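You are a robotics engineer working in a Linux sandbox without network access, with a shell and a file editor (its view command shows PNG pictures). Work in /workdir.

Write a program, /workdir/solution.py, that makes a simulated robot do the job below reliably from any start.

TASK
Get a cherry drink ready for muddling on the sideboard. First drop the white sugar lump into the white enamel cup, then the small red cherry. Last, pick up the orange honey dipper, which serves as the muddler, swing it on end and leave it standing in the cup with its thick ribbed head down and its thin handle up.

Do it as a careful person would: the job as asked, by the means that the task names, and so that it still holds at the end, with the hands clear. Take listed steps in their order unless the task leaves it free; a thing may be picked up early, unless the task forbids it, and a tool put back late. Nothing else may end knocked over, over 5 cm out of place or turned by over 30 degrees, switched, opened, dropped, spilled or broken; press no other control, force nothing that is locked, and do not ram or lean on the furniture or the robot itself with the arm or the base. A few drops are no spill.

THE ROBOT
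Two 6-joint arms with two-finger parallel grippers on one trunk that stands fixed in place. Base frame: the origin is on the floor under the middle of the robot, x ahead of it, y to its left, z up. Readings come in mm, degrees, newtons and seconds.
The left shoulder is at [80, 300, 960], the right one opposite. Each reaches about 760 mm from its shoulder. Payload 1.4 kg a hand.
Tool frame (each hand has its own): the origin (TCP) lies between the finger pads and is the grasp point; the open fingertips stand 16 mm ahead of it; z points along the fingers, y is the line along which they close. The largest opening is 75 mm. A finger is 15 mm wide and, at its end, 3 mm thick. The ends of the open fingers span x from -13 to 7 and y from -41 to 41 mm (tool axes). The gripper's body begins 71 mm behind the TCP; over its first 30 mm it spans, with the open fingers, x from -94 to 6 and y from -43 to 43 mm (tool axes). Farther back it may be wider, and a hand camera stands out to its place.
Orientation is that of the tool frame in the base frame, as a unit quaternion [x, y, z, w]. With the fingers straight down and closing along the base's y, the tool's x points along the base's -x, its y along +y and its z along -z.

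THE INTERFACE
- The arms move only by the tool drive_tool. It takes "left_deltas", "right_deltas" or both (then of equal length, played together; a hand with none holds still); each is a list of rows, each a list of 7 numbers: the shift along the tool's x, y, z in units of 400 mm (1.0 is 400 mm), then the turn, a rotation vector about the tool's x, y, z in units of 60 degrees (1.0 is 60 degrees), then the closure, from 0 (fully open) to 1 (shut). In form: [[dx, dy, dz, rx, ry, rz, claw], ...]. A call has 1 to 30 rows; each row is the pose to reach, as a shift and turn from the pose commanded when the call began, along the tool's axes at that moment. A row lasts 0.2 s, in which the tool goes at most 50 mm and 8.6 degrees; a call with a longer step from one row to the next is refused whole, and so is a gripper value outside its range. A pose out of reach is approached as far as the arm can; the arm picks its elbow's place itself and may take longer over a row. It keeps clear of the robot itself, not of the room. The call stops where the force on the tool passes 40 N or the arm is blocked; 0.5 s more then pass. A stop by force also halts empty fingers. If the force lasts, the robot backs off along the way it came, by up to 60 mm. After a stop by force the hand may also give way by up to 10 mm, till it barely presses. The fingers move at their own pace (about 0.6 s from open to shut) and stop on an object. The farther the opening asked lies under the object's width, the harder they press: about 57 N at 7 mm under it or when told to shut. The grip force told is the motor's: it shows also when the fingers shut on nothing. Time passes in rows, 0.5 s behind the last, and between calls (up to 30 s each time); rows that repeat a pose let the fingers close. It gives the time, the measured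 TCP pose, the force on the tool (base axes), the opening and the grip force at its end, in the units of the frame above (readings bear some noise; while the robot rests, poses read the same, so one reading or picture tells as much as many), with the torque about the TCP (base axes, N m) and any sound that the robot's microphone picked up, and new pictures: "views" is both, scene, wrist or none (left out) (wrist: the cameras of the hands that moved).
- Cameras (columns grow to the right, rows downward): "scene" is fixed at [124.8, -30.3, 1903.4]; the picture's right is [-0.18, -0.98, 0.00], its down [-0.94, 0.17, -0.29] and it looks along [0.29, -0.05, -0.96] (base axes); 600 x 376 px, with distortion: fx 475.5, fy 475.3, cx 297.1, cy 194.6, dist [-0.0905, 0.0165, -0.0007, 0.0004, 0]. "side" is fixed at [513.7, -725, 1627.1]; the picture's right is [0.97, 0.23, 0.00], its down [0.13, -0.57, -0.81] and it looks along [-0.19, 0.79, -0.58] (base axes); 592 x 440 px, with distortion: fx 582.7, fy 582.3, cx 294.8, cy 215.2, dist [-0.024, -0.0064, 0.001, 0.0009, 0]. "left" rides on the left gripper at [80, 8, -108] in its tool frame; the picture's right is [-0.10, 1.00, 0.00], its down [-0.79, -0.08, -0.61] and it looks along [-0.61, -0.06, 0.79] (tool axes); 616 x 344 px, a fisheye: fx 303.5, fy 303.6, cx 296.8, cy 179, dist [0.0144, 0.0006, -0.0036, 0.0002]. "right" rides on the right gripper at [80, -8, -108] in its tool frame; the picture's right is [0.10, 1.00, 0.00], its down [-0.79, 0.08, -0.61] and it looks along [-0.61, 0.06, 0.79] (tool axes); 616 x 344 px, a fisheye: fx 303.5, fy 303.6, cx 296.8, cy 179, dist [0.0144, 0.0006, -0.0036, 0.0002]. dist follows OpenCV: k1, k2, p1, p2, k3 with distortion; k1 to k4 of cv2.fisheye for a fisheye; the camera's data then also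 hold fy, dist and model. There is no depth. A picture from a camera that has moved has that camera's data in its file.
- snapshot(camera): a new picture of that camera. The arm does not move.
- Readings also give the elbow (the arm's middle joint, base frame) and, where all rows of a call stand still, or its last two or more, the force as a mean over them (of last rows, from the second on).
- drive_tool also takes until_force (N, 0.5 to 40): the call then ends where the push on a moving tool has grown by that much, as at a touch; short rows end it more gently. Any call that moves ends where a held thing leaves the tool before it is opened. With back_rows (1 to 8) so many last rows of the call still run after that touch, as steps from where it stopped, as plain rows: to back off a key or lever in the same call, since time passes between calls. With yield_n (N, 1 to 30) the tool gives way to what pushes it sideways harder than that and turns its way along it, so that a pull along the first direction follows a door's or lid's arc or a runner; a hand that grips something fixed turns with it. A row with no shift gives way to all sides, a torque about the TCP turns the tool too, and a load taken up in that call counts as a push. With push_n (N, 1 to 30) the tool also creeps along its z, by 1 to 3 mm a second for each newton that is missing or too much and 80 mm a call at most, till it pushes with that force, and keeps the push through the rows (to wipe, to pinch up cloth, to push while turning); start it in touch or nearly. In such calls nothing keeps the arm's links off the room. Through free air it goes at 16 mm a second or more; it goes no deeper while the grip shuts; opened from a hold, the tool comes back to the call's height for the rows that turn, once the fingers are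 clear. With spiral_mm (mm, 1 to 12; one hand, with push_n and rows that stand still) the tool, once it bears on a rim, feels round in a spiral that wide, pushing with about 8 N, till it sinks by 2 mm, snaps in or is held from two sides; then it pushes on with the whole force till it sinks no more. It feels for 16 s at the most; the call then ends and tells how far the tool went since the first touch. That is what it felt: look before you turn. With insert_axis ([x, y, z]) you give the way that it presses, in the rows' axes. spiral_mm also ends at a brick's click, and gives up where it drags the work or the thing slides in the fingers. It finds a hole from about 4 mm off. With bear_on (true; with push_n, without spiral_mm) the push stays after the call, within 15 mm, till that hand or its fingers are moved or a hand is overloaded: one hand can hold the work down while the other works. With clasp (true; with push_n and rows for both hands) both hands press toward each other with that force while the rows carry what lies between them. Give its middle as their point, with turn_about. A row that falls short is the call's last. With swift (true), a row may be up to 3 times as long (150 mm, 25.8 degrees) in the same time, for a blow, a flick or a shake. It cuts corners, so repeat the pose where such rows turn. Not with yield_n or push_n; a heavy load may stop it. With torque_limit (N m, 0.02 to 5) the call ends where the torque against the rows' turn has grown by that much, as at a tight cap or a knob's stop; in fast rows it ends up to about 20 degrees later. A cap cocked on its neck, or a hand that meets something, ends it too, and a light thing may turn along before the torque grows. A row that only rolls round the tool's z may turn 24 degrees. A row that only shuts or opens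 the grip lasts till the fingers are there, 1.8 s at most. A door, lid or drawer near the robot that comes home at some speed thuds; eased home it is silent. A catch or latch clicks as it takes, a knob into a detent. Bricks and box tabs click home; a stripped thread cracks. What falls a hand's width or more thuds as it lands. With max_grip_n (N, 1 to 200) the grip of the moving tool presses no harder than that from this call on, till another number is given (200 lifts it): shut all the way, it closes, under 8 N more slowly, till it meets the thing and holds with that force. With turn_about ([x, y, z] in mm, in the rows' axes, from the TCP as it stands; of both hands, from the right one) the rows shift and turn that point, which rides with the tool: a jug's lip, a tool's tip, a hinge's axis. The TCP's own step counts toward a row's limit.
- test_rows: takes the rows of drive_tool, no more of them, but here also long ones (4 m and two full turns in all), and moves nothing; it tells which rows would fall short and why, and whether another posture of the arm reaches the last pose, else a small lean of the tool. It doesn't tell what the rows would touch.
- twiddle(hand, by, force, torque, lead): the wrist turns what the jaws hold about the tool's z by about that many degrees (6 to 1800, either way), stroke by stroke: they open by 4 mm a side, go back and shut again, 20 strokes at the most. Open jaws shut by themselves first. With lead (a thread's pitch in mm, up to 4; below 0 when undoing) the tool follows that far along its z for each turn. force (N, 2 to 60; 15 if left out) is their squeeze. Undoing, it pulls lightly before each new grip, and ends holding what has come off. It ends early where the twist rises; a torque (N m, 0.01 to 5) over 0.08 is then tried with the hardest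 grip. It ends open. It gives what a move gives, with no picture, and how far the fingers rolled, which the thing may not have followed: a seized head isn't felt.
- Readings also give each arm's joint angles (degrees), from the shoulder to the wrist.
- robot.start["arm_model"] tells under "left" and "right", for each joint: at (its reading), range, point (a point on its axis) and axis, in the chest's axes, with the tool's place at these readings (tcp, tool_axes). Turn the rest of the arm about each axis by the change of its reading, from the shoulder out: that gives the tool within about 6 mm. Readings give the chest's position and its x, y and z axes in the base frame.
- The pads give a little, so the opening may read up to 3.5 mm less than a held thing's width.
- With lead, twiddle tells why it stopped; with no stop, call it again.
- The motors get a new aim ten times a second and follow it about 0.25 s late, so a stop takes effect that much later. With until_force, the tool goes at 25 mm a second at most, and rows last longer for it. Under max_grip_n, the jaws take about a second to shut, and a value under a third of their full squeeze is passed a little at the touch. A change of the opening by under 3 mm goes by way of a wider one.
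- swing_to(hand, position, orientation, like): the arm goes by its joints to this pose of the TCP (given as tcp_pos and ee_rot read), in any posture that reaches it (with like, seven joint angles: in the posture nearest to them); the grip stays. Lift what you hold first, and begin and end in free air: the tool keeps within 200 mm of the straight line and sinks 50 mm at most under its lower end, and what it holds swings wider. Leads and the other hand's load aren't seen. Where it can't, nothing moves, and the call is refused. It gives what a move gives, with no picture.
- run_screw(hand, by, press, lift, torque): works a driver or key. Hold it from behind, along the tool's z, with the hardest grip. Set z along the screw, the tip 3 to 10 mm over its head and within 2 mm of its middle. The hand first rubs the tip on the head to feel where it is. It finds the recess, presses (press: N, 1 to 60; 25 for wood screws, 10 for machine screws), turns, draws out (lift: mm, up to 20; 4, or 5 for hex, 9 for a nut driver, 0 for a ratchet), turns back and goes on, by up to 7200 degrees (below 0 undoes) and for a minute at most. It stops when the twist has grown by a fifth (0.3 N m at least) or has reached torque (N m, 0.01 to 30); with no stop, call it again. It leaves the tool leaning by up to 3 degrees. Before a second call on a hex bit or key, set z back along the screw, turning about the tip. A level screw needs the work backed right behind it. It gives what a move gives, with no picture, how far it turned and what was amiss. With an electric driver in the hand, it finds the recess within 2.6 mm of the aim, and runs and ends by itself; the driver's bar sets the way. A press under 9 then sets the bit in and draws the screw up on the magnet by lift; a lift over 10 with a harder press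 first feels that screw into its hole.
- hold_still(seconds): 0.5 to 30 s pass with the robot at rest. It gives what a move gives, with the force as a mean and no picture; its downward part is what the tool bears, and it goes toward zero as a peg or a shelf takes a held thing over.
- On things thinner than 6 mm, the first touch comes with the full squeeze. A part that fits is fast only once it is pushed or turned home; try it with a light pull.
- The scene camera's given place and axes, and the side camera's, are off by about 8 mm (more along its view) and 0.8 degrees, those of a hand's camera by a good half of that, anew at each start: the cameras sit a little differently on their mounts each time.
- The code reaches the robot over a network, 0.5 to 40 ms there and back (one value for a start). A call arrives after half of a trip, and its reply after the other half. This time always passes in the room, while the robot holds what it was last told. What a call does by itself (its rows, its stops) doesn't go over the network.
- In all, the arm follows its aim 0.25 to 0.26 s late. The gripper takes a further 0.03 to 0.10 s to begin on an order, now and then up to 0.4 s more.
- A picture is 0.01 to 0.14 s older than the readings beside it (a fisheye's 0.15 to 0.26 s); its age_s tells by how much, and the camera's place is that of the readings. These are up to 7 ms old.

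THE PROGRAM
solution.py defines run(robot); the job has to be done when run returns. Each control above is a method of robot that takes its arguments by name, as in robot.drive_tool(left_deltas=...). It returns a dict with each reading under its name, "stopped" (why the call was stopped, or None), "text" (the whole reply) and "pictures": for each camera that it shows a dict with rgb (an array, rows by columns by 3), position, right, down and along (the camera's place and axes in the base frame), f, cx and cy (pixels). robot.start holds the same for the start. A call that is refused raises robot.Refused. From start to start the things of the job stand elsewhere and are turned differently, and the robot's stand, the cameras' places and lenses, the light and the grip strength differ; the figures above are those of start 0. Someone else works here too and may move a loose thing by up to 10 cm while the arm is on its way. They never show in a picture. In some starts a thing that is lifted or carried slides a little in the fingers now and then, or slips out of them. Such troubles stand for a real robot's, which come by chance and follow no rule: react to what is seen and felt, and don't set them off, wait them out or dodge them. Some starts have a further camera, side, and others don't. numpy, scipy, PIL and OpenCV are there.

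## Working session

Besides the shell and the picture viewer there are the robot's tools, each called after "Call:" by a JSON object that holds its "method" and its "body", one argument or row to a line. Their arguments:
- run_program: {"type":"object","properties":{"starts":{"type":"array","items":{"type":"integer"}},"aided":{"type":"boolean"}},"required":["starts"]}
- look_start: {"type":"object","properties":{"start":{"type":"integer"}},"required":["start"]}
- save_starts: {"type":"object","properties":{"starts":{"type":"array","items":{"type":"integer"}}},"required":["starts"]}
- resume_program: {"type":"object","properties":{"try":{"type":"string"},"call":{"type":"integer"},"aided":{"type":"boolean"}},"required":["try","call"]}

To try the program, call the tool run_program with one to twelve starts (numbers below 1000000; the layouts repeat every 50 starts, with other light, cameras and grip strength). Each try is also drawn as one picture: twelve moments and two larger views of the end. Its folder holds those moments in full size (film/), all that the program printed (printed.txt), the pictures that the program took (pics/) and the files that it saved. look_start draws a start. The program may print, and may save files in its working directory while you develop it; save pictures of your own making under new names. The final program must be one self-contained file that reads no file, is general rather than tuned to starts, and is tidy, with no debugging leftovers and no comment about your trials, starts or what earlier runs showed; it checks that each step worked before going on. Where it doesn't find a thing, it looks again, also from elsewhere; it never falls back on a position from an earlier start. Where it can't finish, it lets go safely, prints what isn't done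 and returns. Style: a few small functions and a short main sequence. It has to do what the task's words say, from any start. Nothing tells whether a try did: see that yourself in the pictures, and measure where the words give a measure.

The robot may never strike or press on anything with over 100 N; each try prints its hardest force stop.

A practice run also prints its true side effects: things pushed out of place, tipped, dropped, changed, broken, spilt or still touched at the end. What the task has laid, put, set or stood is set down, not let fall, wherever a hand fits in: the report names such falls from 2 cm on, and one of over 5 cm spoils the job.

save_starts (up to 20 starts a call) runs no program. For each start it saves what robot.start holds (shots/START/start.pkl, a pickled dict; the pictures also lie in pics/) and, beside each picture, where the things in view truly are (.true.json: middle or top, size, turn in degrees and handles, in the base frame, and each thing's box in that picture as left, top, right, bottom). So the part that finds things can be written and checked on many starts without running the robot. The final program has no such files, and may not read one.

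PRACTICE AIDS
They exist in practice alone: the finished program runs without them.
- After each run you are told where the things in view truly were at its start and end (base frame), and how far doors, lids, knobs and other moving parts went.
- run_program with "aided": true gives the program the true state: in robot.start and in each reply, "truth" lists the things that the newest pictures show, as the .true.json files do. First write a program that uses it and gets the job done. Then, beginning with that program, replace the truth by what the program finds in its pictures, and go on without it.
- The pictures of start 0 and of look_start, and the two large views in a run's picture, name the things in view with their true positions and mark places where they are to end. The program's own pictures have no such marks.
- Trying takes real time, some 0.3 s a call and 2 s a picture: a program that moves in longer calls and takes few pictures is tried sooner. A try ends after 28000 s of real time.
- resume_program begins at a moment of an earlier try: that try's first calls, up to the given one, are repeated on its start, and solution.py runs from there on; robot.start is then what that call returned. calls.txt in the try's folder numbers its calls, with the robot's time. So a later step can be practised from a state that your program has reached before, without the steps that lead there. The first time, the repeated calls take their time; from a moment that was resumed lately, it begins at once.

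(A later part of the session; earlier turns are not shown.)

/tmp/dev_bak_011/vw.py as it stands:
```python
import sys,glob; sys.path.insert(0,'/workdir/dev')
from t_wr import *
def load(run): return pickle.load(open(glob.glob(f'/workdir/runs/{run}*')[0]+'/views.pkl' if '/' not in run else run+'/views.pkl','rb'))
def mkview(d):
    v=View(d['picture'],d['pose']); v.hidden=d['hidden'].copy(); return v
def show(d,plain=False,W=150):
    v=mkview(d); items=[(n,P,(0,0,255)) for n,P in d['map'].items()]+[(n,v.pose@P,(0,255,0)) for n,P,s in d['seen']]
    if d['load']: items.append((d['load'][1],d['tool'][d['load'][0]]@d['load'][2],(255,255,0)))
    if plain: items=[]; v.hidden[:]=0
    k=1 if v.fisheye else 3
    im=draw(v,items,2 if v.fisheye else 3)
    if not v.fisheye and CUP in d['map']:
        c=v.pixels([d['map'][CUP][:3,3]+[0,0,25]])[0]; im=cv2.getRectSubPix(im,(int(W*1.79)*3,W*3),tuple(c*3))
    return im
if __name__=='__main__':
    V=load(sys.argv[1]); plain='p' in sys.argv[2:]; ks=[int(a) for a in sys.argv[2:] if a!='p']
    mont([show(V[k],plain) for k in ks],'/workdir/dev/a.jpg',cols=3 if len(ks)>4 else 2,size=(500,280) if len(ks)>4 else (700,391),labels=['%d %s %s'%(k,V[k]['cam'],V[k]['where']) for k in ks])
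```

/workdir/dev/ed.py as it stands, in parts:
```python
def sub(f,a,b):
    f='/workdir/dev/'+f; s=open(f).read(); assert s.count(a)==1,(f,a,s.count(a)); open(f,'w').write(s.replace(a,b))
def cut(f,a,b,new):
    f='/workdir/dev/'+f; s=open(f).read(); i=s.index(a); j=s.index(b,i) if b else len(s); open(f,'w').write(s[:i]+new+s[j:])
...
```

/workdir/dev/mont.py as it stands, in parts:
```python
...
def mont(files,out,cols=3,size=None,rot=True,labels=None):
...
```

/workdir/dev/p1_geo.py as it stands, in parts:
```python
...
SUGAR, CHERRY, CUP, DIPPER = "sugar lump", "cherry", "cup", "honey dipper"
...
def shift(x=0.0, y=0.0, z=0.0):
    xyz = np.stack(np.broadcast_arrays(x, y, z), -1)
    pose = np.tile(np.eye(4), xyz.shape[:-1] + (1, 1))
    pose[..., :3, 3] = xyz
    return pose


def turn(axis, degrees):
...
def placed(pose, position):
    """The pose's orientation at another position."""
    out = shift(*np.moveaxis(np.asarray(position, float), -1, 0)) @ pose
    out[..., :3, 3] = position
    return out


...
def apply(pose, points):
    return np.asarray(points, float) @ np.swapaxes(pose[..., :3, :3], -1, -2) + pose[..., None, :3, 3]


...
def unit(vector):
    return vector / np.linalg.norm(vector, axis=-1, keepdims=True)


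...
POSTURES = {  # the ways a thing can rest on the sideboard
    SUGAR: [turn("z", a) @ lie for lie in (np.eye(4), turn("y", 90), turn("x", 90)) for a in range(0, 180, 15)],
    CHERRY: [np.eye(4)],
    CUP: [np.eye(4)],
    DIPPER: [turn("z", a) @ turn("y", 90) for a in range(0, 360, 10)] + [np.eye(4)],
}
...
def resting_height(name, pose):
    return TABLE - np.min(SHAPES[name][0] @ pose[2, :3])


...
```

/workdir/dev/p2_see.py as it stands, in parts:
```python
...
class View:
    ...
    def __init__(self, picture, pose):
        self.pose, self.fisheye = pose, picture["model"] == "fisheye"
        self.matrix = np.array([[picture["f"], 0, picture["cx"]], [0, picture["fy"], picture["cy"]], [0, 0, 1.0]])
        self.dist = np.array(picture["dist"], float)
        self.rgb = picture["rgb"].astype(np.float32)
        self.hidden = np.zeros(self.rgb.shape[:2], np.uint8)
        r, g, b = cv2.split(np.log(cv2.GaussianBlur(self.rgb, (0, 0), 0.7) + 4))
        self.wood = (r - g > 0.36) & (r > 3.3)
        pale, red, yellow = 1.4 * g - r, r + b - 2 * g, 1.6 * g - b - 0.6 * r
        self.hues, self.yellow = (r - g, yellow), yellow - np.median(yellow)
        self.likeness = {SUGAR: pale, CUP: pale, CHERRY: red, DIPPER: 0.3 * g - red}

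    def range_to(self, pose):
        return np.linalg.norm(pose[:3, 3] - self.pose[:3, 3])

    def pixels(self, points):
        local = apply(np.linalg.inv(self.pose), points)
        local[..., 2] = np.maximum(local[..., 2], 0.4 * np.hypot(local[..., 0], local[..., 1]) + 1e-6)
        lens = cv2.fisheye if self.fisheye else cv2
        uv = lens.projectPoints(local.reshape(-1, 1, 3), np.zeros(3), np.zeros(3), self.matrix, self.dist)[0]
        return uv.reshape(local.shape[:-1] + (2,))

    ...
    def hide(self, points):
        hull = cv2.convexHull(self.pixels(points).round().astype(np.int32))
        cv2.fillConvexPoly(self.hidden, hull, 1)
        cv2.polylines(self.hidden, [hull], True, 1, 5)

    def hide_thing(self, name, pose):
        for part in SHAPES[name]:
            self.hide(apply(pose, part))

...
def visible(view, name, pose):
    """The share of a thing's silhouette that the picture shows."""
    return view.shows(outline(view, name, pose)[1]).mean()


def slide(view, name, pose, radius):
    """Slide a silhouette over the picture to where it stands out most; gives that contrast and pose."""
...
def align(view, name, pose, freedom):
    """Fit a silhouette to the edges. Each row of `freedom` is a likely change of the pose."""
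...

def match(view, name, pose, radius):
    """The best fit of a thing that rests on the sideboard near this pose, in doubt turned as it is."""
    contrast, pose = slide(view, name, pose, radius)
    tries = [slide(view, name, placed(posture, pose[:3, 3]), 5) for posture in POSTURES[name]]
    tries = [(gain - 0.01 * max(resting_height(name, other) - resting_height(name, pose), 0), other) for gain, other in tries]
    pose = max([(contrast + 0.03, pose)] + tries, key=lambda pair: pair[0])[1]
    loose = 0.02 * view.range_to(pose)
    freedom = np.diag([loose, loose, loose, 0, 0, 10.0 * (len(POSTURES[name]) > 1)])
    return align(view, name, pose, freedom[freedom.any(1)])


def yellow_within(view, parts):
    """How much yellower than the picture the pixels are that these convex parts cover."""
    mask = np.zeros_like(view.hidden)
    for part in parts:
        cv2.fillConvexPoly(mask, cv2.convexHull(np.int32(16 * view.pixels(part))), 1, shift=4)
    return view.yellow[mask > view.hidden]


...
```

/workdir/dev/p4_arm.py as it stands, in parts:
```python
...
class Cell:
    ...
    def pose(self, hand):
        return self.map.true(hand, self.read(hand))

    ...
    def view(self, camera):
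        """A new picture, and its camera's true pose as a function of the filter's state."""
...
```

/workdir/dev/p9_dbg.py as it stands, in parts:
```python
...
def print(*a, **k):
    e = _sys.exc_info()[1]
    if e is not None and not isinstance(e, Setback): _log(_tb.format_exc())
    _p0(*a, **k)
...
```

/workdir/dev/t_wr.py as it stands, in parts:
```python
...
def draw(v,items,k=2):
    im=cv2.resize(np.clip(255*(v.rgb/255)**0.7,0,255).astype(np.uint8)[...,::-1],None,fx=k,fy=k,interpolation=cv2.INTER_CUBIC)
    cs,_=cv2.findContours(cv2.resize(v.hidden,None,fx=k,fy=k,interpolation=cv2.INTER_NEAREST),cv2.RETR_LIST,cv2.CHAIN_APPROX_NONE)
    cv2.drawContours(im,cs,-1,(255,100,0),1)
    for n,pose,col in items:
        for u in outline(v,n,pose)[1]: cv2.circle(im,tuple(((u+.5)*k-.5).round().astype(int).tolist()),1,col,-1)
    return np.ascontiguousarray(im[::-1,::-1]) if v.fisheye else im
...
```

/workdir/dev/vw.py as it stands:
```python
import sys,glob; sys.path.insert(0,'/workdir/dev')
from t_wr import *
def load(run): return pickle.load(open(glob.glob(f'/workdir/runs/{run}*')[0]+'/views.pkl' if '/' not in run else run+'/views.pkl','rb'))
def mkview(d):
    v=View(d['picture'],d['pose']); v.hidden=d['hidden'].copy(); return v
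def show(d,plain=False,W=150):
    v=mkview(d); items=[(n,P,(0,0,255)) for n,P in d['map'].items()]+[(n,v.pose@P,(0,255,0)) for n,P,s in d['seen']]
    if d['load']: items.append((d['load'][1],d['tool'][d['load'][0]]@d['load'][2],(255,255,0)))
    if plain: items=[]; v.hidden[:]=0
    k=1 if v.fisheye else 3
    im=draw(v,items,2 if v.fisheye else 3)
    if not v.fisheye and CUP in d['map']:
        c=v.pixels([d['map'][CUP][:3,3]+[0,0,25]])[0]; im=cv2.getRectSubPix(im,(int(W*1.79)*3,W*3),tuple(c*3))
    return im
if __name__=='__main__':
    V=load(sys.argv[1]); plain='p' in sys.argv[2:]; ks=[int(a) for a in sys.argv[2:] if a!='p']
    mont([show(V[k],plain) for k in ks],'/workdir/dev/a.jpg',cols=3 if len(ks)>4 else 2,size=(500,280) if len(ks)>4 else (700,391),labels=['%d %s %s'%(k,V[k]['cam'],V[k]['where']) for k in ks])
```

View /workdir/dev/a.jpg

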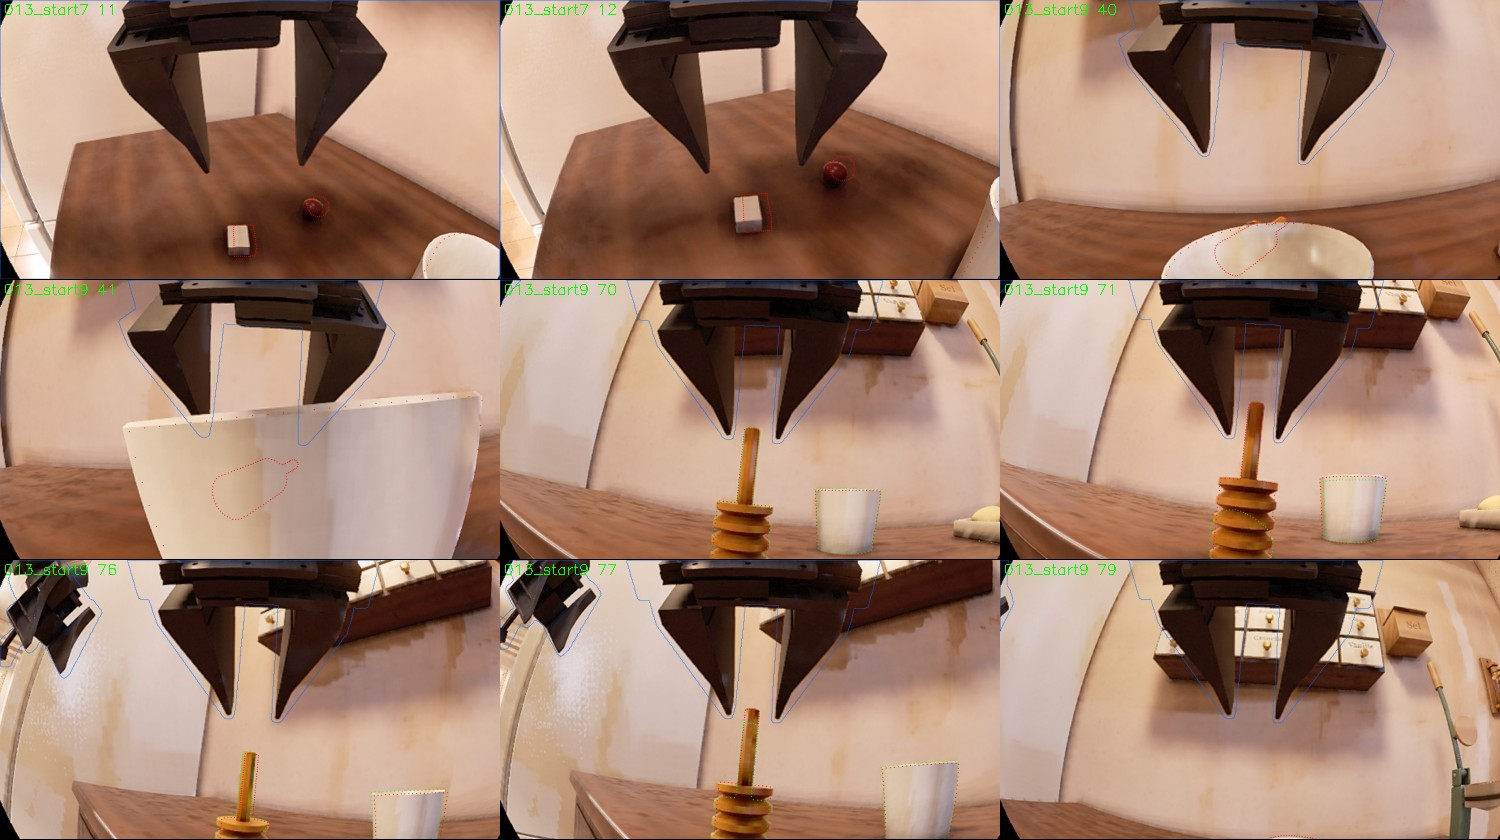

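```bash
cd /workdir && cat dev/t_wr.py | head -30; cat dev/ed.py; cat > dev/t_dip.py <<'E'
import sys; sys.path.insert(0,'/workdir/dev')
from vw import *
import glob
def cases():
    for r in sorted(glob.glob('/workdir/runs/01[0-9]_start*')):
        if '012' in r or not glob.glob(r+'/views.pkl'): continue
        V=load(r)
        for k,d in enumerate(V):
            t=d['truth']
            if d['cam']=='scene' or DIPPER not in d['map'] or CUP not in d['map'] or DIPPER not in t: continue
            up=t[DIPPER]['tilt']>60
            if t[DIPPER]['foot_top_z'][0]>891: continue
            P=shift(*t[DIPPER]['centre'])@(np.eye(4) if up else turn('z',t[DIPPER]['yaw'])@turn('y',90))@shift(z=-24)
            off=d['map'][CUP][:3,3]-t[CUP]['centre']; off[2]=0
            P=shift(*off)@P
            if np.linalg.norm(P[:3,3]-d['map'][DIPPER][:3,3])>25: continue
            v=mkview(d)
            if v.range_to(P)>300: continue
            if v.range_to(d['map'][CUP])<v.range_to(P): v.hide_thing(CUP,d['map'][CUP])
            if visible(v,DIPPER,P)<0.55: continue
            yield r.split('/')[-1],k,v,P,placed(P,d['map'][DIPPER][:3,3]),up
if __name__=='__main__':
    R=[]
    for r,k,v,P,E,up in cases():
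        c,p=slide(v,DIPPER,E,36); row=[]
        for f in (0.02,0.07):
            l=f*v.range_to(p); s=align(v,DIPPER,p,np.diag([l,l,l,0,0,10.])[[0,1,2,5]])
            row+=[s.support,v.range_to(s.pose)-v.range_to(P),np.degrees(np.arccos(np.clip(s.pose[:3,2]@P[:3,2],-1,1)))]
        m=match(v,DIPPER,E,36); ang=np.degrees(np.arccos(np.clip(m.pose[:3,2]@P[:3,2],-1,1)))
        endon=unit(P[:3,3]-v.pose[:3,3])@P[:3,2]
        R.append(row+[v.range_to(E)-v.range_to(P),endon,up,ang,v.range_to(P)])
        if ang>8 or row[3]<0.55 or abs(row[4])>12 or up: print(r,k,'rng %.0f dot %.2f up%d map %.0f'%(v.range_to(P),endon,up,R[-1][6]),np.round(row,2),'match s%.2f ang %.0f'%(m.support,ang))
    R=np.array(R); print(len(R),'mean',R.mean(0).round(2),'sd',R.std(0).round(2))
E
time python3 dev/t_dip.py
```

```text
import sys,json,pickle,time; sys.path.insert(0,'/workdir/dev')
from t_det import *
from mont import mont
def tool_of(r,h):
    T=np.eye(4); T[:3,:3]=Rotation.from_quat(r[h+'_ee_rot']).as_matrix(); T[:3,3]=r[h+'_tcp_pos']; return T
def wrist_view(r,h,offset=np.zeros(3)):
    p=r['pictures'][h]; T=tool_of(r,h); C=campose(p); C[:3,3]+=T[:3,:3]@offset
    v=View(p,C)
    for s in(1,-1): v.hide(apply(T,finger(s,r[h+'_gripper_width'])))
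    v.hide(apply(T,PALM))
    return v,T
def draw(v,items,k=2):
    im=cv2.resize(np.clip(255*(v.rgb/255)**0.7,0,255).astype(np.uint8)[...,::-1],None,fx=k,fy=k,interpolation=cv2.INTER_CUBIC)
    cs,_=cv2.findContours(cv2.resize(v.hidden,None,fx=k,fy=k,interpolation=cv2.INTER_NEAREST),cv2.RETR_LIST,cv2.CHAIN_APPROX_NONE)
    cv2.drawContours(im,cs,-1,(255,100,0),1)
    for n,pose,col in items:
        for u in outline(v,n,pose)[1]: cv2.circle(im,tuple(((u+.5)*k-.5).round().astype(int).tolist()),1,col,-1)
    return np.ascontiguousarray(im[::-1,::-1]) if v.fisheye else im
if __name__=='__main__':
  np.set_printoptions(precision=2,suppress=True)
  log=pickle.load(open(sys.argv[1],'rb')); ims=[]
  for tag,r in log[1:]:
    for h in HANDS:
      if h not in r.get('pictures',{}): continue
      v,T=wrist_view(r,h); items=[]
      tips=apply(T,[(FINGERTIP+[0,r[h+'_gripper_width']/2,0])*[1,s,1] for s in(1,-1)])
      o=fingertip_offset(v,tips); print(tag,h,'mount',None if o is None else T[:3,:3].T@o)
      for t in r['truth']:
        if t['name'] not in NM: continue
        n=NM[t['name']]; P=true_pose(t); t0=time.time()
def sub(f,a,b):
    f='/workdir/dev/'+f; s=open(f).read(); assert s.count(a)==1,(f,a,s.count(a)); open(f,'w').write(s.replace(a,b))
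def cut(f,a,b,new):
    f='/workdir/dev/'+f; s=open(f).read(); i=s.index(a); j=s.index(b,i) if b else len(s); open(f,'w').write(s[:i]+new+s[j:])
G,S,M,A,P,J,D='p1_geo.py p2_see.py p3_map.py p4_arm.py p5_plan.py p6_job.py p9_dbg.py'.split()
010_start11 42 rng 217 dot -0.98 up0 map -0 [0.7  7.14 1.67 0.73 8.22 1.62] match s0.46 ang 10
010_start11 43 rng 211 dot -0.99 up0 map -0 [ 0.61 10.94  2.9   0.63 13.11  3.09] match s0.61 ang 3
011_start1 60 rng 265 dot 0.81 up0 map 8 [ 0.86 16.59  0.56  0.86 17.9   0.41] match s0.86 ang 1
011_start1 61 rng 234 dot 0.81 up0 map 8 [ 0.77 19.    3.75  0.76 21.34  3.82] match s0.77 ang 4
011_start2 35 rng 273 dot -0.91 up0 map 0 [  0.89 -11.05   0.67   0.88 -12.4    0.66] match s0.89 ang 1
011_start2 37 rng 211 dot -0.99 up0 map 1 [0.29 1.6  1.47 0.36 2.23 1.8 ] match s0.29 ang 1
011_start2 38 rng 204 dot -0.99 up0 map 1 [ 0.64 15.26  0.54  0.64 21.54  0.14] match s0.64 ang 1
011_start4 31 rng 298 dot 0.66 up0 map 1 [ 0.53  8.96  1.24  0.54 13.37  0.7 ] match s0.69 ang 26
011_start4 38 rng 260 dot 0.81 up0 map 1 [  0.6   -8.21   6.47   0.65 -16.79   5.68] match s0.59 ang 6
011_start4 40 rng 280 dot 0.82 up0 map -1 [ 0.75 21.2   4.43  0.77 28.79  4.54] match s0.75 ang 4
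011_start4 43 rng 182 dot 0.91 up0 map -2 [0.51 1.1  4.17 0.46 0.99 4.07] match s0.51 ang 4
011_start4 44 rng 163 dot 0.95 up0 map -2 [ 0.39 -7.54  6.7   0.29 -9.92  4.05] match s0.39 ang 7
011_start4 45 rng 154 dot 0.98 up0 map -2 [ 0.43 -7.54  0.19  0.39 -7.75  0.44] match s0.43 ang 0
011_start5 5 rng 299 dot -0.83 up0 map -2 [  0.95 -14.58   0.69   0.95 -15.5    0.68] match s0.95 ang 1
011_start7 5 rng 255 dot -0.57 up0 map 0 [ 0.74 12.64  2.92  0.73 13.41  2.92] match s0.74 ang 3
011_start7 6 rng 291 dot -0.71 up0 map -1 [ 0.74  9.89  0.68  0.74 12.69  0.8 ] match s0.74 ang 1
011_start8 16 rng 286 dot 0.16 up0 map 3 [ 0.74 39.3   7.29  0.82 49.48  8.13] match s0.74 ang 7
011_start8 18 rng 253 dot -0.24 up0 map 8 [ 0.41 14.92  4.47  0.41 18.71  3.84] match s0.41 ang 4
011_start8 24 rng 259 dot -0.17 up0 map -1 [ 0.43  7.94  3.89  0.45 10.77  3.  ] match s0.43 ang 4
011_start8 28 rng 293 dot 0.14 up0 map 2 [4.400e-01 1.118e+01 1.000e-02 5.100e-01 3.592e+01 1.740e+00] match s0.44 ang 0
011_start8 30 rng 258 dot -0.18 up0 map 2 [ 0.66 30.55  8.24  0.64 40.25 10.02] match s0.66 ang 8
011_start8 43 rng 262 dot -0.17 up0 map 2 [ 0.65 18.19  3.09  0.7  33.41  7.67] match s0.65 ang 3
011_start8 48 rng 221 dot 0.58 up0 map 2 [  0.81  -5.94   0.88   0.79 -17.37   0.03] match s0.81 ang 1
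013_start0 58 rng 175 dot -0.34 up1 map 1 [0.89 0.3  0.   0.89 0.31 0.  ] match s0.89 ang 0
013_start0 59 rng 149 dot -0.21 up1 map 1 [ 0.32  2.37  0.    0.38 19.86  0.  ] match s0.32 ang 0
013_start0 60 rng 138 dot -0.13 up1 map 1 [0.43 1.76 0.   0.4  7.73 0.  ] match s0.43 ang 0
013_start1 40 rng 198 dot 0.90 up0 map 8 [ 0.6  15.76  1.02  0.65 17.18  0.91] match s0.45 ang 14
013_start1 41 rng 166 dot 0.94 up0 map 8 [ 0.45 18.77  7.28  0.44 25.02  7.9 ] match s0.45 ang 7
013_start1 42 rng 145 dot 0.98 up0 map 9 [ 0.36 11.81  2.14  0.36 24.61  1.33] match s0.36 ang 2
013_start1 43 rng 140 dot 0.99 up0 map 8 [0.33 5.89 1.58 0.34 6.9  4.68] match s0.33 ang 2
013_start1 45 rng 221 dot 0.87 up0 map 7 [ 0.7  16.31  0.54  0.79 18.73  0.37] match s0.70 ang 1
013_start1 47 rng 208 dot 0.86 up0 map 6 [  0.41  -6.16   0.17   0.64 -31.81   2.08] match s0.41 ang 0
013_start1 51 rng 223 dot 0.87 up0 map 6 [ 0.64 13.98  0.28  0.68 24.59  0.45] match s0.64 ang 0
013_start1 52 rng 188 dot 0.93 up0 map 6 [ 0.58 10.42  1.73  0.54 15.45  3.71] match s0.58 ang 2
013_start1 53 rng 167 dot 0.97 up0 map 6 [  0.36   6.54   6.64   0.34 -15.39   9.18] match s0.36 ang 7
013_start1 58 rng 215 dot 0.84 up0 map 7 [ 0.58 18.64  2.33  0.61 22.55  2.47] match s0.58 ang 2
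013_start1 59 rng 171 dot 0.91 up0 map 5 [ 0.31 -0.99  7.06  0.38 -1.09  5.68] match s0.31 ang 7
013_start1 61 rng 225 dot 0.85 up0 map 4 [ 0.63 19.76  0.21  0.68 23.47  0.19] match s0.63 ang 0
013_start1 62 rng 189 dot 0.90 up0 map 4 [ 0.4   1.32  1.84  0.37 -7.63  1.23] match s0.40 ang 2
013_start1 63 rng 167 dot 0.94 up0 map 4 [0.37 5.02 2.36 0.37 5.32 2.18] match s0.37 ang 2
013_start1 64 rng 160 dot 0.95 up0 map 4 [0.44 7.15 2.73 0.46 8.27 2.19] match s0.44 ang 3
013_start2 43 rng 218 dot -0.73 up0 map -3 [ 0.83 -3.93  0.18  0.83 -4.    0.18] match s0.59 ang 180
013_start6 54 rng 212 dot -0.77 up1 map 10 [0.7  1.47 0.   0.68 0.96 0.  ] match s0.70 ang 0
013_start6 55 rng 175 dot -0.70 up1 map 11 [0.58 2.8  0.   0.54 2.27 0.  ] match s0.47 ang 90
013_start6 56 rng 150 dot -0.59 up1 map 10 [0.43 9.32 0.   0.44 9.59 0.  ] match s0.43 ang 0
013_start6 57 rng 143 dot -0.54 up1 map 10 [ 0.43  9.83  0.    0.48 14.08  0.  ] match s0.62 ang 90
013_start7 8 rng 287 dot -0.70 up0 map -1 [ 0.66  9.72  0.09  0.71 12.34  0.32] match s0.66 ang 0
013_start7 19 rng 260 dot -0.87 up0 map -0 [ 0.51 19.3   0.43  0.68 41.29  0.29] match s0.51 ang 0
013_start7 20 rng 254 dot -0.89 up0 map 0 [ 0.68 11.8   0.87  0.67 16.89  0.06] match s0.68 ang 1
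013_start8 18 rng 256 dot -0.17 up0 map 1 [ 0.66 28.05  4.63  0.69 36.36  6.68] match s0.66 ang 5
013_start8 31 rng 256 dot -0.17 up0 map 1 [ 0.71 29.45  6.53  0.61 38.14  7.51] match s0.71 ang 7
013_start8 37 rng 208 dot 0.54 up0 map -1 [  0.91  -8.07   1.32   0.95 -13.12   0.92] match s0.91 ang 1
013_start8 43 rng 144 dot 0.89 up0 map -2 [ 0.57 -0.41  0.12  0.52  0.35  0.18] match s0.57 ang 0
013_start9 28 rng 282 dot 0.96 up0 map 3 [ 0.8   9.52  3.88  0.89 12.62  3.99] match s0.80 ang 4
013_start9 29 rng 269 dot 0.98 up0 map 3 [ 0.88 11.71  3.37  0.88 14.04  3.69] match s0.88 ang 3
013_start9 30 rng 263 dot 0.99 up0 map 3 [ 0.71  9.92  2.21  0.75 15.81  0.15] match s0.71 ang 2
013_start9 69 rng 184 dot -0.32 up1 map 1 [ 0.86 -0.78  0.    0.86 -0.99  0.  ] match s0.86 ang 0
013_start9 70 rng 158 dot -0.19 up1 map 1 [ 0.58 -2.97  0.    0.56 -3.11  0.  ] match s0.58 ang 0
013_start9 71 rng 147 dot -0.12 up1 map 1 [ 0.25 -0.88  0.    0.36 -2.64  0.  ] match s0.58 ang 90
013_start9 73 rng 244 dot -0.80 up1 map 6 [0.82 2.43 0.   0.82 2.18 0.  ] match s0.82 ang 0
013_start9 76 rng 182 dot -0.31 up1 map 2 [0.9  1.62 0.   0.9  1.53 0.  ] match s0.90 ang 0
013_start9 77 rng 157 dot -0.20 up1 map 3 [0.61 2.11 0.   0.69 1.49 0.  ] match s0.61 ang 0
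013_start9 82 rng 184 dot -0.31 up1 map 0 [0.85 1.37 0.   0.83 1.33 0.  ] match s0.85 ang 0
013_start9 83 rng 159 dot -0.20 up1 map 0 [ 0.68 -0.89  0.    0.72 -1.86  0.  ] match s0.68 ang 0
013_start9 84 rng 148 dot -0.12 up1 map 1 [ 0.53 -2.17  0.    0.54 -9.38  0.  ] match s0.53 ang 0
227 mean [ 7.5000e-01  2.3600e+00  1.1100e+00  7.5000e-01  3.0300e+00  1.1600e+00
  5.7000e-01 -6.0000e-02  7.0000e-02  3.2900e+00  2.0745e+02] sd [ 0.15  7.2   1.49  0.15 10.26  1.66  2.58  0.54  0.26 15.68 44.96]
real	1m6.699s
user	1m5.678s
sys	0m0.848s
```

```bash
cd /workdir && python3 - <<'E'
import sys; sys.path.insert(0,'/workdir/dev')
from vw import *
L=[('013_start9',84),('013_start1',43),('013_start1',59),('013_start8',18),('011_start4',44),('013_start6',57),('011_start8',43),('013_start0',59)]
ims=[]
for r,k in L:
    d=load(r)[k]; v=mkview(d); t=d['truth'][DIPPER]; up=t['tilt']>60
    P=placed(np.eye(4) if up else turn('z',t['yaw'])@turn('y',90),d['map'][DIPPER][:3,3])
    c,p=slide(v,DIPPER,P,36); l=0.02*v.range_to(p); s=align(v,DIPPER,p,np.diag([l,l,l,0,0,10.])[[0,1,2,5]])
    v.hidden[:]=0
    im=draw(v,[(DIPPER,s.pose,(0,255,0))],2)[::-1,::-1]
    c=v.pixels(apply(s.pose,[[0,0,22]]))[0]*2
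    ims.append(cv2.getRectSubPix(np.ascontiguousarray(im),(360,360),tuple(c))[::-1,::-1])
cv2.imwrite('dev/a.jpg',np.vstack([np.hstack(ims[:4]),np.hstack(ims[4:])]))
E
```

```text
(no output)
```

View /workdir/dev/a.jpg

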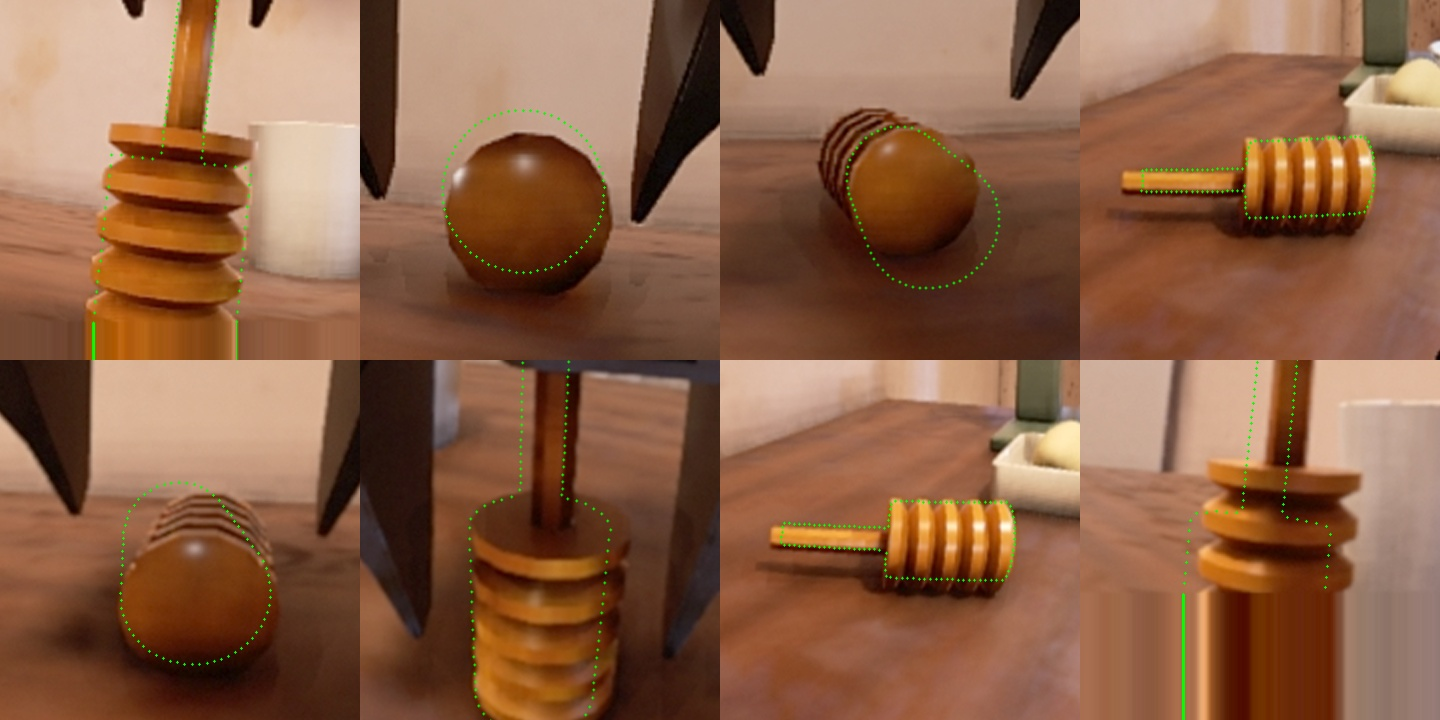

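```bash
cd /workdir && cat > dev/t_dip2.py <<'E'
import sys; sys.path.insert(0,'/workdir/dev')
from t_dip import *
import pickle,os
C=list(cases())[::2]
def lk(v,k):
    r,g,b=cv2.split(np.log(cv2.GaussianBlur(v.rgb,(0,0),0.7)+4))
    return {'old':2.3*g-r-b,'yel':1.6*g-b-0.6*r,'yel+':1.75*g-b-0.6*r,'gb':g-b,'y3':1.3*g-b-0.3*r,'y3-':1.2*g-b-0.3*r,'rb':0.5*(r+g)-b}[k]
for k in sys.argv[1:]:
    R=[]
    for r,kk,v,P,E,up in C:
        v.likeness[DIPPER]=lk(v,k)
        m=match(v,DIPPER,E,36); ang=np.degrees(np.arccos(np.clip(m.pose[:3,2]@P[:3,2],-1,1)))
        R.append([m.support,ang,v.range_to(m.pose)-v.range_to(P)])
    R=np.array(R); print(k,len(R),'support pct',np.percentile(R[:,0],[3,10,25,50]).round(2),'flips',(R[:,1]>15).sum(),'ang>4',(R[:,1]>4).sum(),'range',R[:,2].mean().round(1),R[:,2].std().round(1),flush=True)
E
(python3 dev/t_dip2.py old yel yel+ gb & python3 dev/t_dip2.py y3 y3- rb; wait)
```

```text
old 114 support pct [0.39 0.54 0.69 0.8 ] flips 3 ang>4 10 range 2.3 7.7
y3 114 support pct [0.44 0.57 0.71 0.8 ] flips 3 ang>4 11 range 2.2 7.8
yel 114 support pct [0.38 0.53 0.67 0.81] flips 5 ang>4 11 range 2.2 7.4
y3- 114 support pct [0.43 0.57 0.7  0.8 ] flips 3 ang>4 9 range 2.2 8.2
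yel+ 114 support pct [0.38 0.5  0.69 0.79] flips 4 ang>4 11 range 2.1 7.2
rb 114 support pct [0.47 0.63 0.74 0.8 ] flips 3 ang>4 5 range 1.2 6.8
gb 114 support pct [0.44 0.61 0.7  0.79] flips 2 ang>4 7 range 1.5 6.8
```

```bash
cd /workdir && cat > dev/t_dip3.py <<'E'
import sys; sys.path.insert(0,'/workdir/dev')
from vw import *
L=[('013_start9',84),('013_start1',43),('013_start1',59),('013_start8',18),('011_start4',44),('013_start6',57),('011_start8',43),('013_start0',59)]
ims=[];lks=[]
for r,k in L:
    d=load(r)[k]; v=mkview(d); t=d['truth'][DIPPER]; up=t['tilt']>60
    rr,g,b=cv2.split(np.log(cv2.GaussianBlur(v.rgb,(0,0),0.7)+4))
    if len(sys.argv)>1: v.likeness[DIPPER]=eval(sys.argv[1],dict(r=rr,g=g,b=b,np=np))
    P=placed(np.eye(4) if up else turn('z',t['yaw'])@turn('y',90),d['map'][DIPPER][:3,3])
    c,p=slide(v,DIPPER,P,36); l=0.02*v.range_to(p); s=align(v,DIPPER,p,np.diag([l,l,l,0,0,10.])[[0,1,2,5]])
    print(round(s.support,2),end=' ')
    v.hidden[:]=0
    im=draw(v,[(DIPPER,s.pose,(0,255,0))],2)[::-1,::-1]
    c=v.pixels(apply(s.pose,[[0,0,22]]))[0]
    ims.append(cv2.resize(cv2.getRectSubPix(np.ascontiguousarray(im),(300,300),tuple(c*2))[::-1,::-1],(186,186),interpolation=cv2.INTER_AREA))
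    lk=cv2.getRectSubPix(v.likeness[DIPPER].astype(np.float32),(150,150),tuple(c))[::-1,::-1]
    lks.append(cv2.resize(cv2.applyColorMap(np.uint8(np.clip((lk-np.median(lk))*110+90,0,255)),cv2.COLORMAP_TURBO),(186,186)))
cv2.imwrite('dev/a.jpg',np.vstack([np.hstack(ims),np.hstack(lks)]))
E
python3 dev/t_dip3.py '0.5*(r+g)-b'; cp dev/a.jpg dev/b.jpg; python3 dev/t_dip3.py; python3 -c "
import cv2,numpy as np
cv2.imwrite('/workdir/dev/a.jpg',np.vstack([cv2.imread('/workdir/dev/b.jpg'),cv2.imread('/workdir/dev/a.jpg')[186:]]))"
```

```text
0.79 0.77 0.71 0.75 0.63 0.69 0.76 0.84 0.53 0.33 0.31 0.66 0.39 0.43 0.65 0.32 
```

View /workdir/dev/a.jpg

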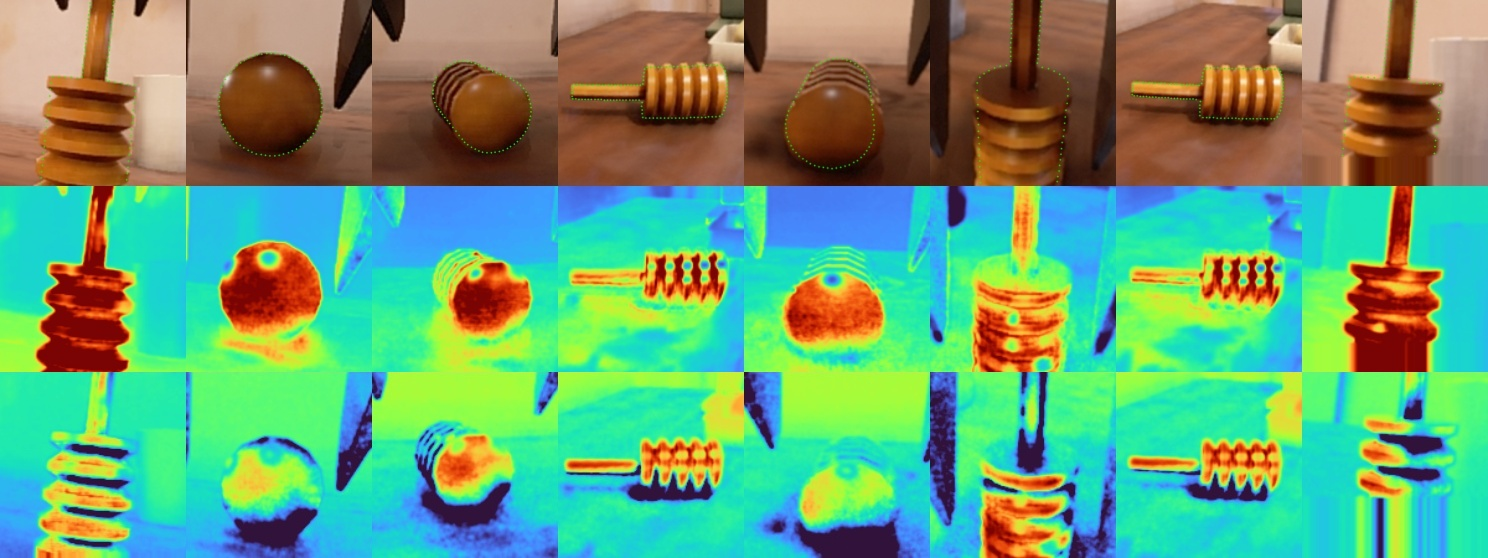

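```bash
cd /workdir && cat dev/t_det.py | head -50; cat dev/t_fp.py | head -30
```

```text
import sys,json,pickle,time; sys.path.insert(0,'/workdir/dev')
exec(open('/workdir/dev/p1_geo.py').read()+open('/workdir/dev/p2_see.py').read())
NM={'sugar lump':SUGAR,'cherry':CHERRY,'enamel cup':CUP,'honey dipper':DIPPER}
def campose(p):
    T=np.eye(4); T[:3,:3]=np.c_[p['right'],p['down'],p['along']]; T[:3,3]=p['position']; return T
def true_pose(t):
    n=NM[t['name']]; T=shift(*t['centre'])@turn('z',t['yaw'])
    return T@turn('y',90)@shift(z=HEAD-50) if n==DIPPER else T
if __name__=='__main__':
  t0=time.time(); stats={}
  for i in range(40):
    s=pickle.load(open(f'shots/{i}/start.pkl','rb'))
    for c in('scene',):
        p=s['pictures'][c]; v=View(p,campose(p))
        for t in json.load(open(f'shots/{i}/pics/000_{c}.true.json'))['things']:
            if t['name'] not in NM: continue
            n=NM[t['name']]; T=true_pose(t); seen=detect(v,n,290)
            if seen is None: print(i,c,n,'MISSED',visible(v,n,T).round(2)); continue
            pos=v.at_height(v.pixels([seen.pose[:3,3]]),T[2,3])[0]; e=np.linalg.norm(pos-T[:3,3])
            dy=wrapped(heading(seen.pose[:3,2])-t['yaw']) if n==DIPPER else wrapped(heading(seen.pose[:3,1])-t['yaw']-90,180) if n==SUGAR else 0
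            rr=np.linalg.norm(seen.pose[:3,3]-v.pose[:3,3])/np.linalg.norm(T[:3,3]-v.pose[:3,3])
            flat=n!=SUGAR or abs(seen.pose[2,2])>.9
            stats.setdefault(n+c,[]).append((e,abs(dy),seen.support,rr,flat,wood_around(v,n,seen.pose))) if e<40 else 0
            if e>40 or abs(dy)>15: print(i,c,n,'err',e.round(),round(dy),seen.support.round(2),flat,wood_around(v,n,seen.pose),pos.round(),'vis',visible(v,n,T).round(2))
  np.set_printoptions(precision=2,suppress=True)
  for n,v in stats.items(): print(n,len(v),'\n',np.percentile(np.array(v,float),[0,50,100],0))
  print(time.time()-t0)
import sys; sys.path.insert(0,'/workdir/dev')
from vw import *
from collections import Counter
from multiprocessing import Pool
def job(run):
    C=Counter(); rng=np.random.default_rng(0); out=[]
    for k,d in enumerate(load(run)):
        if CUP not in d['map'] or d['cam']=='side': continue
        v=mkview(d); known=dict(d['map']); known.update({a:v.pose@P for a,P,s in d['seen']})
        if d['load']: v.hide_thing(d['load'][1],d['tool'][d['load'][0]]@d['load'][2])
        for a,P,s in d['seen']:
            C[a[:3]+' true']+=1; C[a[:3]+' true badcol']+=not has_colour(v,a,v.pose@P)
        for nm,P in known.items(): v.hide_thing(nm,P)
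        for nm in SHAPES:
            s=detect(v,nm,290)
            if s: out.append((run,k,d['cam'],nm,s.pose[:3,3].round(),round(s.support,2),d['truth'].get(nm,{}).get('centre')))
            for _ in range(3):
                P=placed(POSTURES[nm][0],[rng.uniform(400,720),rng.uniform(-250,320),resting_height(nm,POSTURES[nm][0])])
                if visible(v,nm,P)<.55: continue
                s=match(v,nm,P,36 if v.fisheye else 12); C[nm[:3]+' n']+=1
                if s.support>.4 and visible(v,nm,s.pose)>.5: C[nm[:3]+' false']+=1; C[nm[:3]+' false col']+=has_colour(v,nm,s.pose)
    return C,out
if __name__=='__main__':
    R=Pool(2).map(job,sys.argv[1:]); print(sorted(sum([r[0] for r in R],Counter()).items()))
    for o in sum([r[1] for r in R],[])[:12]: print(*o)
```

```bash
cd /workdir && python3 dev/t_det.py 2>&1 | grep -A3 -E 'honey' | tail -8; python3 - <<'E'
import sys; sys.path.insert(0,'/workdir/dev')
from ed import *
sub(S,"DIPPER: 0.3 * g - red}","DIPPER: (r + g) / 2 - b}")
sub(S,"""        hull = cv2.convexHull(self.pixels(points).round().astype(np.int32))
        cv2.fillConvexPoly(self.hidden, hull, 1)
        cv2.polylines(self.hidden, [hull], True, 1, 5)
""","""        ahead = points[(points - self.pose[:3, 3]) @ self.pose[:3, 2] > 0]
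        if len(ahead):
            hull = cv2.convexHull(self.pixels(ahead).round().astype(np.int32))
            cv2.fillConvexPoly(self.hidden, hull, 1)
            cv2.polylines(self.hidden, [hull], True, 1, 5)
""")
E
echo NEW; python3 dev/t_det.py 2>&1 | grep -A3 -E 'honey' | tail -12
```

```text
honey dipperscene 40 
 [[ 0.52  0.04  0.9   1.    1.    0.81]
 [11.48  0.4   0.98  1.01  1.    1.  ]
 [27.36  1.57  1.    1.04  1.    1.  ]]
NEW
honey dipperscene 40 
 [[ 2.05  0.05  0.63  0.99  1.    0.81]
 [11.26  3.67  0.84  1.02  1.    1.  ]
 [29.2   9.    0.98  1.04  1.    1.  ]]
```

```bash
cd /workdir && python3 - <<'E'
import sys; sys.path.insert(0,'/workdir/dev')
from ed import *
sub(S,"DIPPER: (r + g) / 2 - b}","DIPPER: (r + g) / 2 - b if self.fisheye else 0.3 * g - red}")
E
sed -e 's/if v.range_to(P)>300: continue/if v.range_to(P)<300: continue/' dev/t_dip.py > dev/t_dipf.py; sed -e 's/from t_dip import/from t_dipf import/' dev/t_dip2.py > dev/t_dip2f.py; (python3 dev/t_dip2f.py old y3 & python3 dev/t_dip2f.py rb gb; wait)
```

```text
rb 130 support pct [0.55 0.62 0.69 0.81] flips 12 ang>4 31 range 9.4 12.7
gb 130 support pct [0.62 0.66 0.71 0.79] flips 7 ang>4 28 range 11.9 12.9
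```

```bash
cd /workdir && (python3 dev/t_dip2f.py old y3 2>&1 | tail -3 & python3 dev/t_dip2f.py yel y3- 2>&1 | tail -3; wait)
```

```text
yel 130 support pct [0.6  0.64 0.72 0.81] flips 7 ang>4 27 range 13.1 12.5
y3- 130 support pct [0.59 0.66 0.71 0.8 ] flips 9 ang>4 30 range 11.8 12.6
```

```bash
cd /workdir && python3 dev/t_dip2f.py old y3; echo rc $?; free -m | head -2
```

```text
old 130 support pct [0.59 0.68 0.76 0.81] flips 6 ang>4 21 range 14.8 11.4
y3 130 support pct [0.61 0.65 0.73 0.79] flips 8 ang>4 30 range 12.4 12.6
rc 0
               total        used        free      shared  buff/cache   available
Mem:            3984         323        2490          13        1392        3661
```

```bash
cd /workdir && python3 - <<'E'
import sys; sys.path.insert(0,'/workdir/dev')
from ed import *
cut(S,"def match(view","def yellow_within",'''def match(view, name, pose, radius):
    """The best fit of a thing that rests on the sideboard near this pose, in doubt turned as it is."""
    contrast, pose = slide(view, name, pose, radius)
    loose = 0.02 * view.range_to(pose)
    freedom = np.diag([loose, loose, loose, 0, 0, 10.0 * (len(POSTURES[name]) > 1)])
    freedom = freedom[freedom.any(1)]
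    tries = [slide(view, name, placed(posture, pose[:3, 3]), 5) for posture in POSTURES[name]]
    gains = [gain - 0.01 * max(resting_height(name, other) - resting_height(name, pose), 0) for gain, other in tries]
    fits = [align(view, name, pose, freedom)]
    if max(gains) > contrast + 0.03:
        fits.append(align(view, name, tries[np.argmax(gains)][1], freedom))
    return fits[-1] if fits[-1].support > max(fits[0].support, 0.5) else fits[0]


''')
E
python3 dev/t_dip2f.py old rb; python3 dev/t_dip2.py rb;  python3 dev/t_det.py 2>&1 | tail -22
```

```text
old 130 support pct [0.59 0.68 0.76 0.81] flips 6 ang>4 21 range 14.8 11.3
rb 130 support pct [0.57 0.66 0.71 0.81] flips 7 ang>4 29 range 8.8 13.0
rb 114 support pct [0.45 0.65 0.75 0.8 ] flips 2 ang>4 5 range 1.5 6.7
17 scene cherry MISSED 1.0
sugar lumpscene 40 
 [[ 2.06  0.    1.    1.    1.    0.85]
 [11.54  1.7   1.    1.01  1.    1.  ]
 [26.91  9.83  1.    1.02  1.    1.  ]]
cupscene 40 
 [[ 2.42  0.    0.88  0.97  1.    0.72]
 [11.42  0.    1.    0.99  1.    1.  ]
 [26.14  0.    1.    1.01  1.    1.  ]]
cherryscene 39 
 [[ 3.56  0.    0.5   1.    1.    0.85]
 [12.5   0.    0.75  1.02  1.    1.  ]
 [22.84  0.    1.    1.03  1.    1.  ]]
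honey dipperscene 40 
 [[ 0.52  0.    0.9   1.    1.    0.81]
 [11.54  0.39  0.99  1.02  1.    1.  ]
 [27.39  2.5   1.    1.04  1.    1.  ]]
49.09959864616394
```

```bash
cd /workdir && cat > dev/t_dip4.py <<'E'
import sys; sys.path.insert(0,'/workdir/dev')
import t_dip,t_dipf
from vw import *
ims=[]
for mod in (t_dip,t_dipf):
  for i,(r,k,v,P,E,up) in enumerate(mod.cases()):
    if i%2: continue
    m=match(v,DIPPER,E,36); ang=np.degrees(np.arccos(np.clip(m.pose[:3,2]@P[:3,2],-1,1)))
    if ang>12:
        c,p=slide(v,DIPPER,E,36); l=0.02*v.range_to(p); s=align(v,DIPPER,p,np.diag([l,l,l,0,0,10.])[[0,1,2,5]])
        print(r,k,'rng %.0f ang %.0f s %.2f same %.2f'%(v.range_to(P),ang,m.support,s.support))
        im=draw(v,[(DIPPER,m.pose,(0,255,0))],2)[::-1,::-1]
        c=v.pixels(apply(P,[[0,0,22]]))[0]
        ims.append(cv2.getRectSubPix(np.ascontiguousarray(im),(240,240),tuple(c*2))[::-1,::-1])
mont(ims,'/workdir/dev/a.jpg',cols=6,size=(240,240))
E
python3 dev/t_dip4.py
```

```text
011_start8 18 rng 253 ang 20 s 0.41 same 0.41
011_start8 24 rng 259 ang 28 s 0.40 same 0.40
010_start11 25 rng 463 ang 14 s 0.70 same 0.70
011_start4 19 rng 562 ang 15 s 0.85 same 0.80
011_start5 20 rng 493 ang 13 s 0.56 same 0.56
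011_start5 38 rng 386 ang 17 s 0.76 same 0.76
011_start5 43 rng 387 ang 58 s 0.67 same 0.65
011_start5 52 rng 386 ang 21 s 0.71 same 0.71
011_start5 57 rng 388 ang 15 s 0.74 same 0.74
011_start5 62 rng 388 ang 18 s 0.71 same 0.71
011_start5 67 rng 388 ang 14 s 0.74 same 0.74
011_start5 72 rng 389 ang 13 s 0.75 same 0.75
011_start5 77 rng 389 ang 16 s 0.71 same 0.71
013_start6 21 rng 640 ang 172 s 1.00 same 0.88
```

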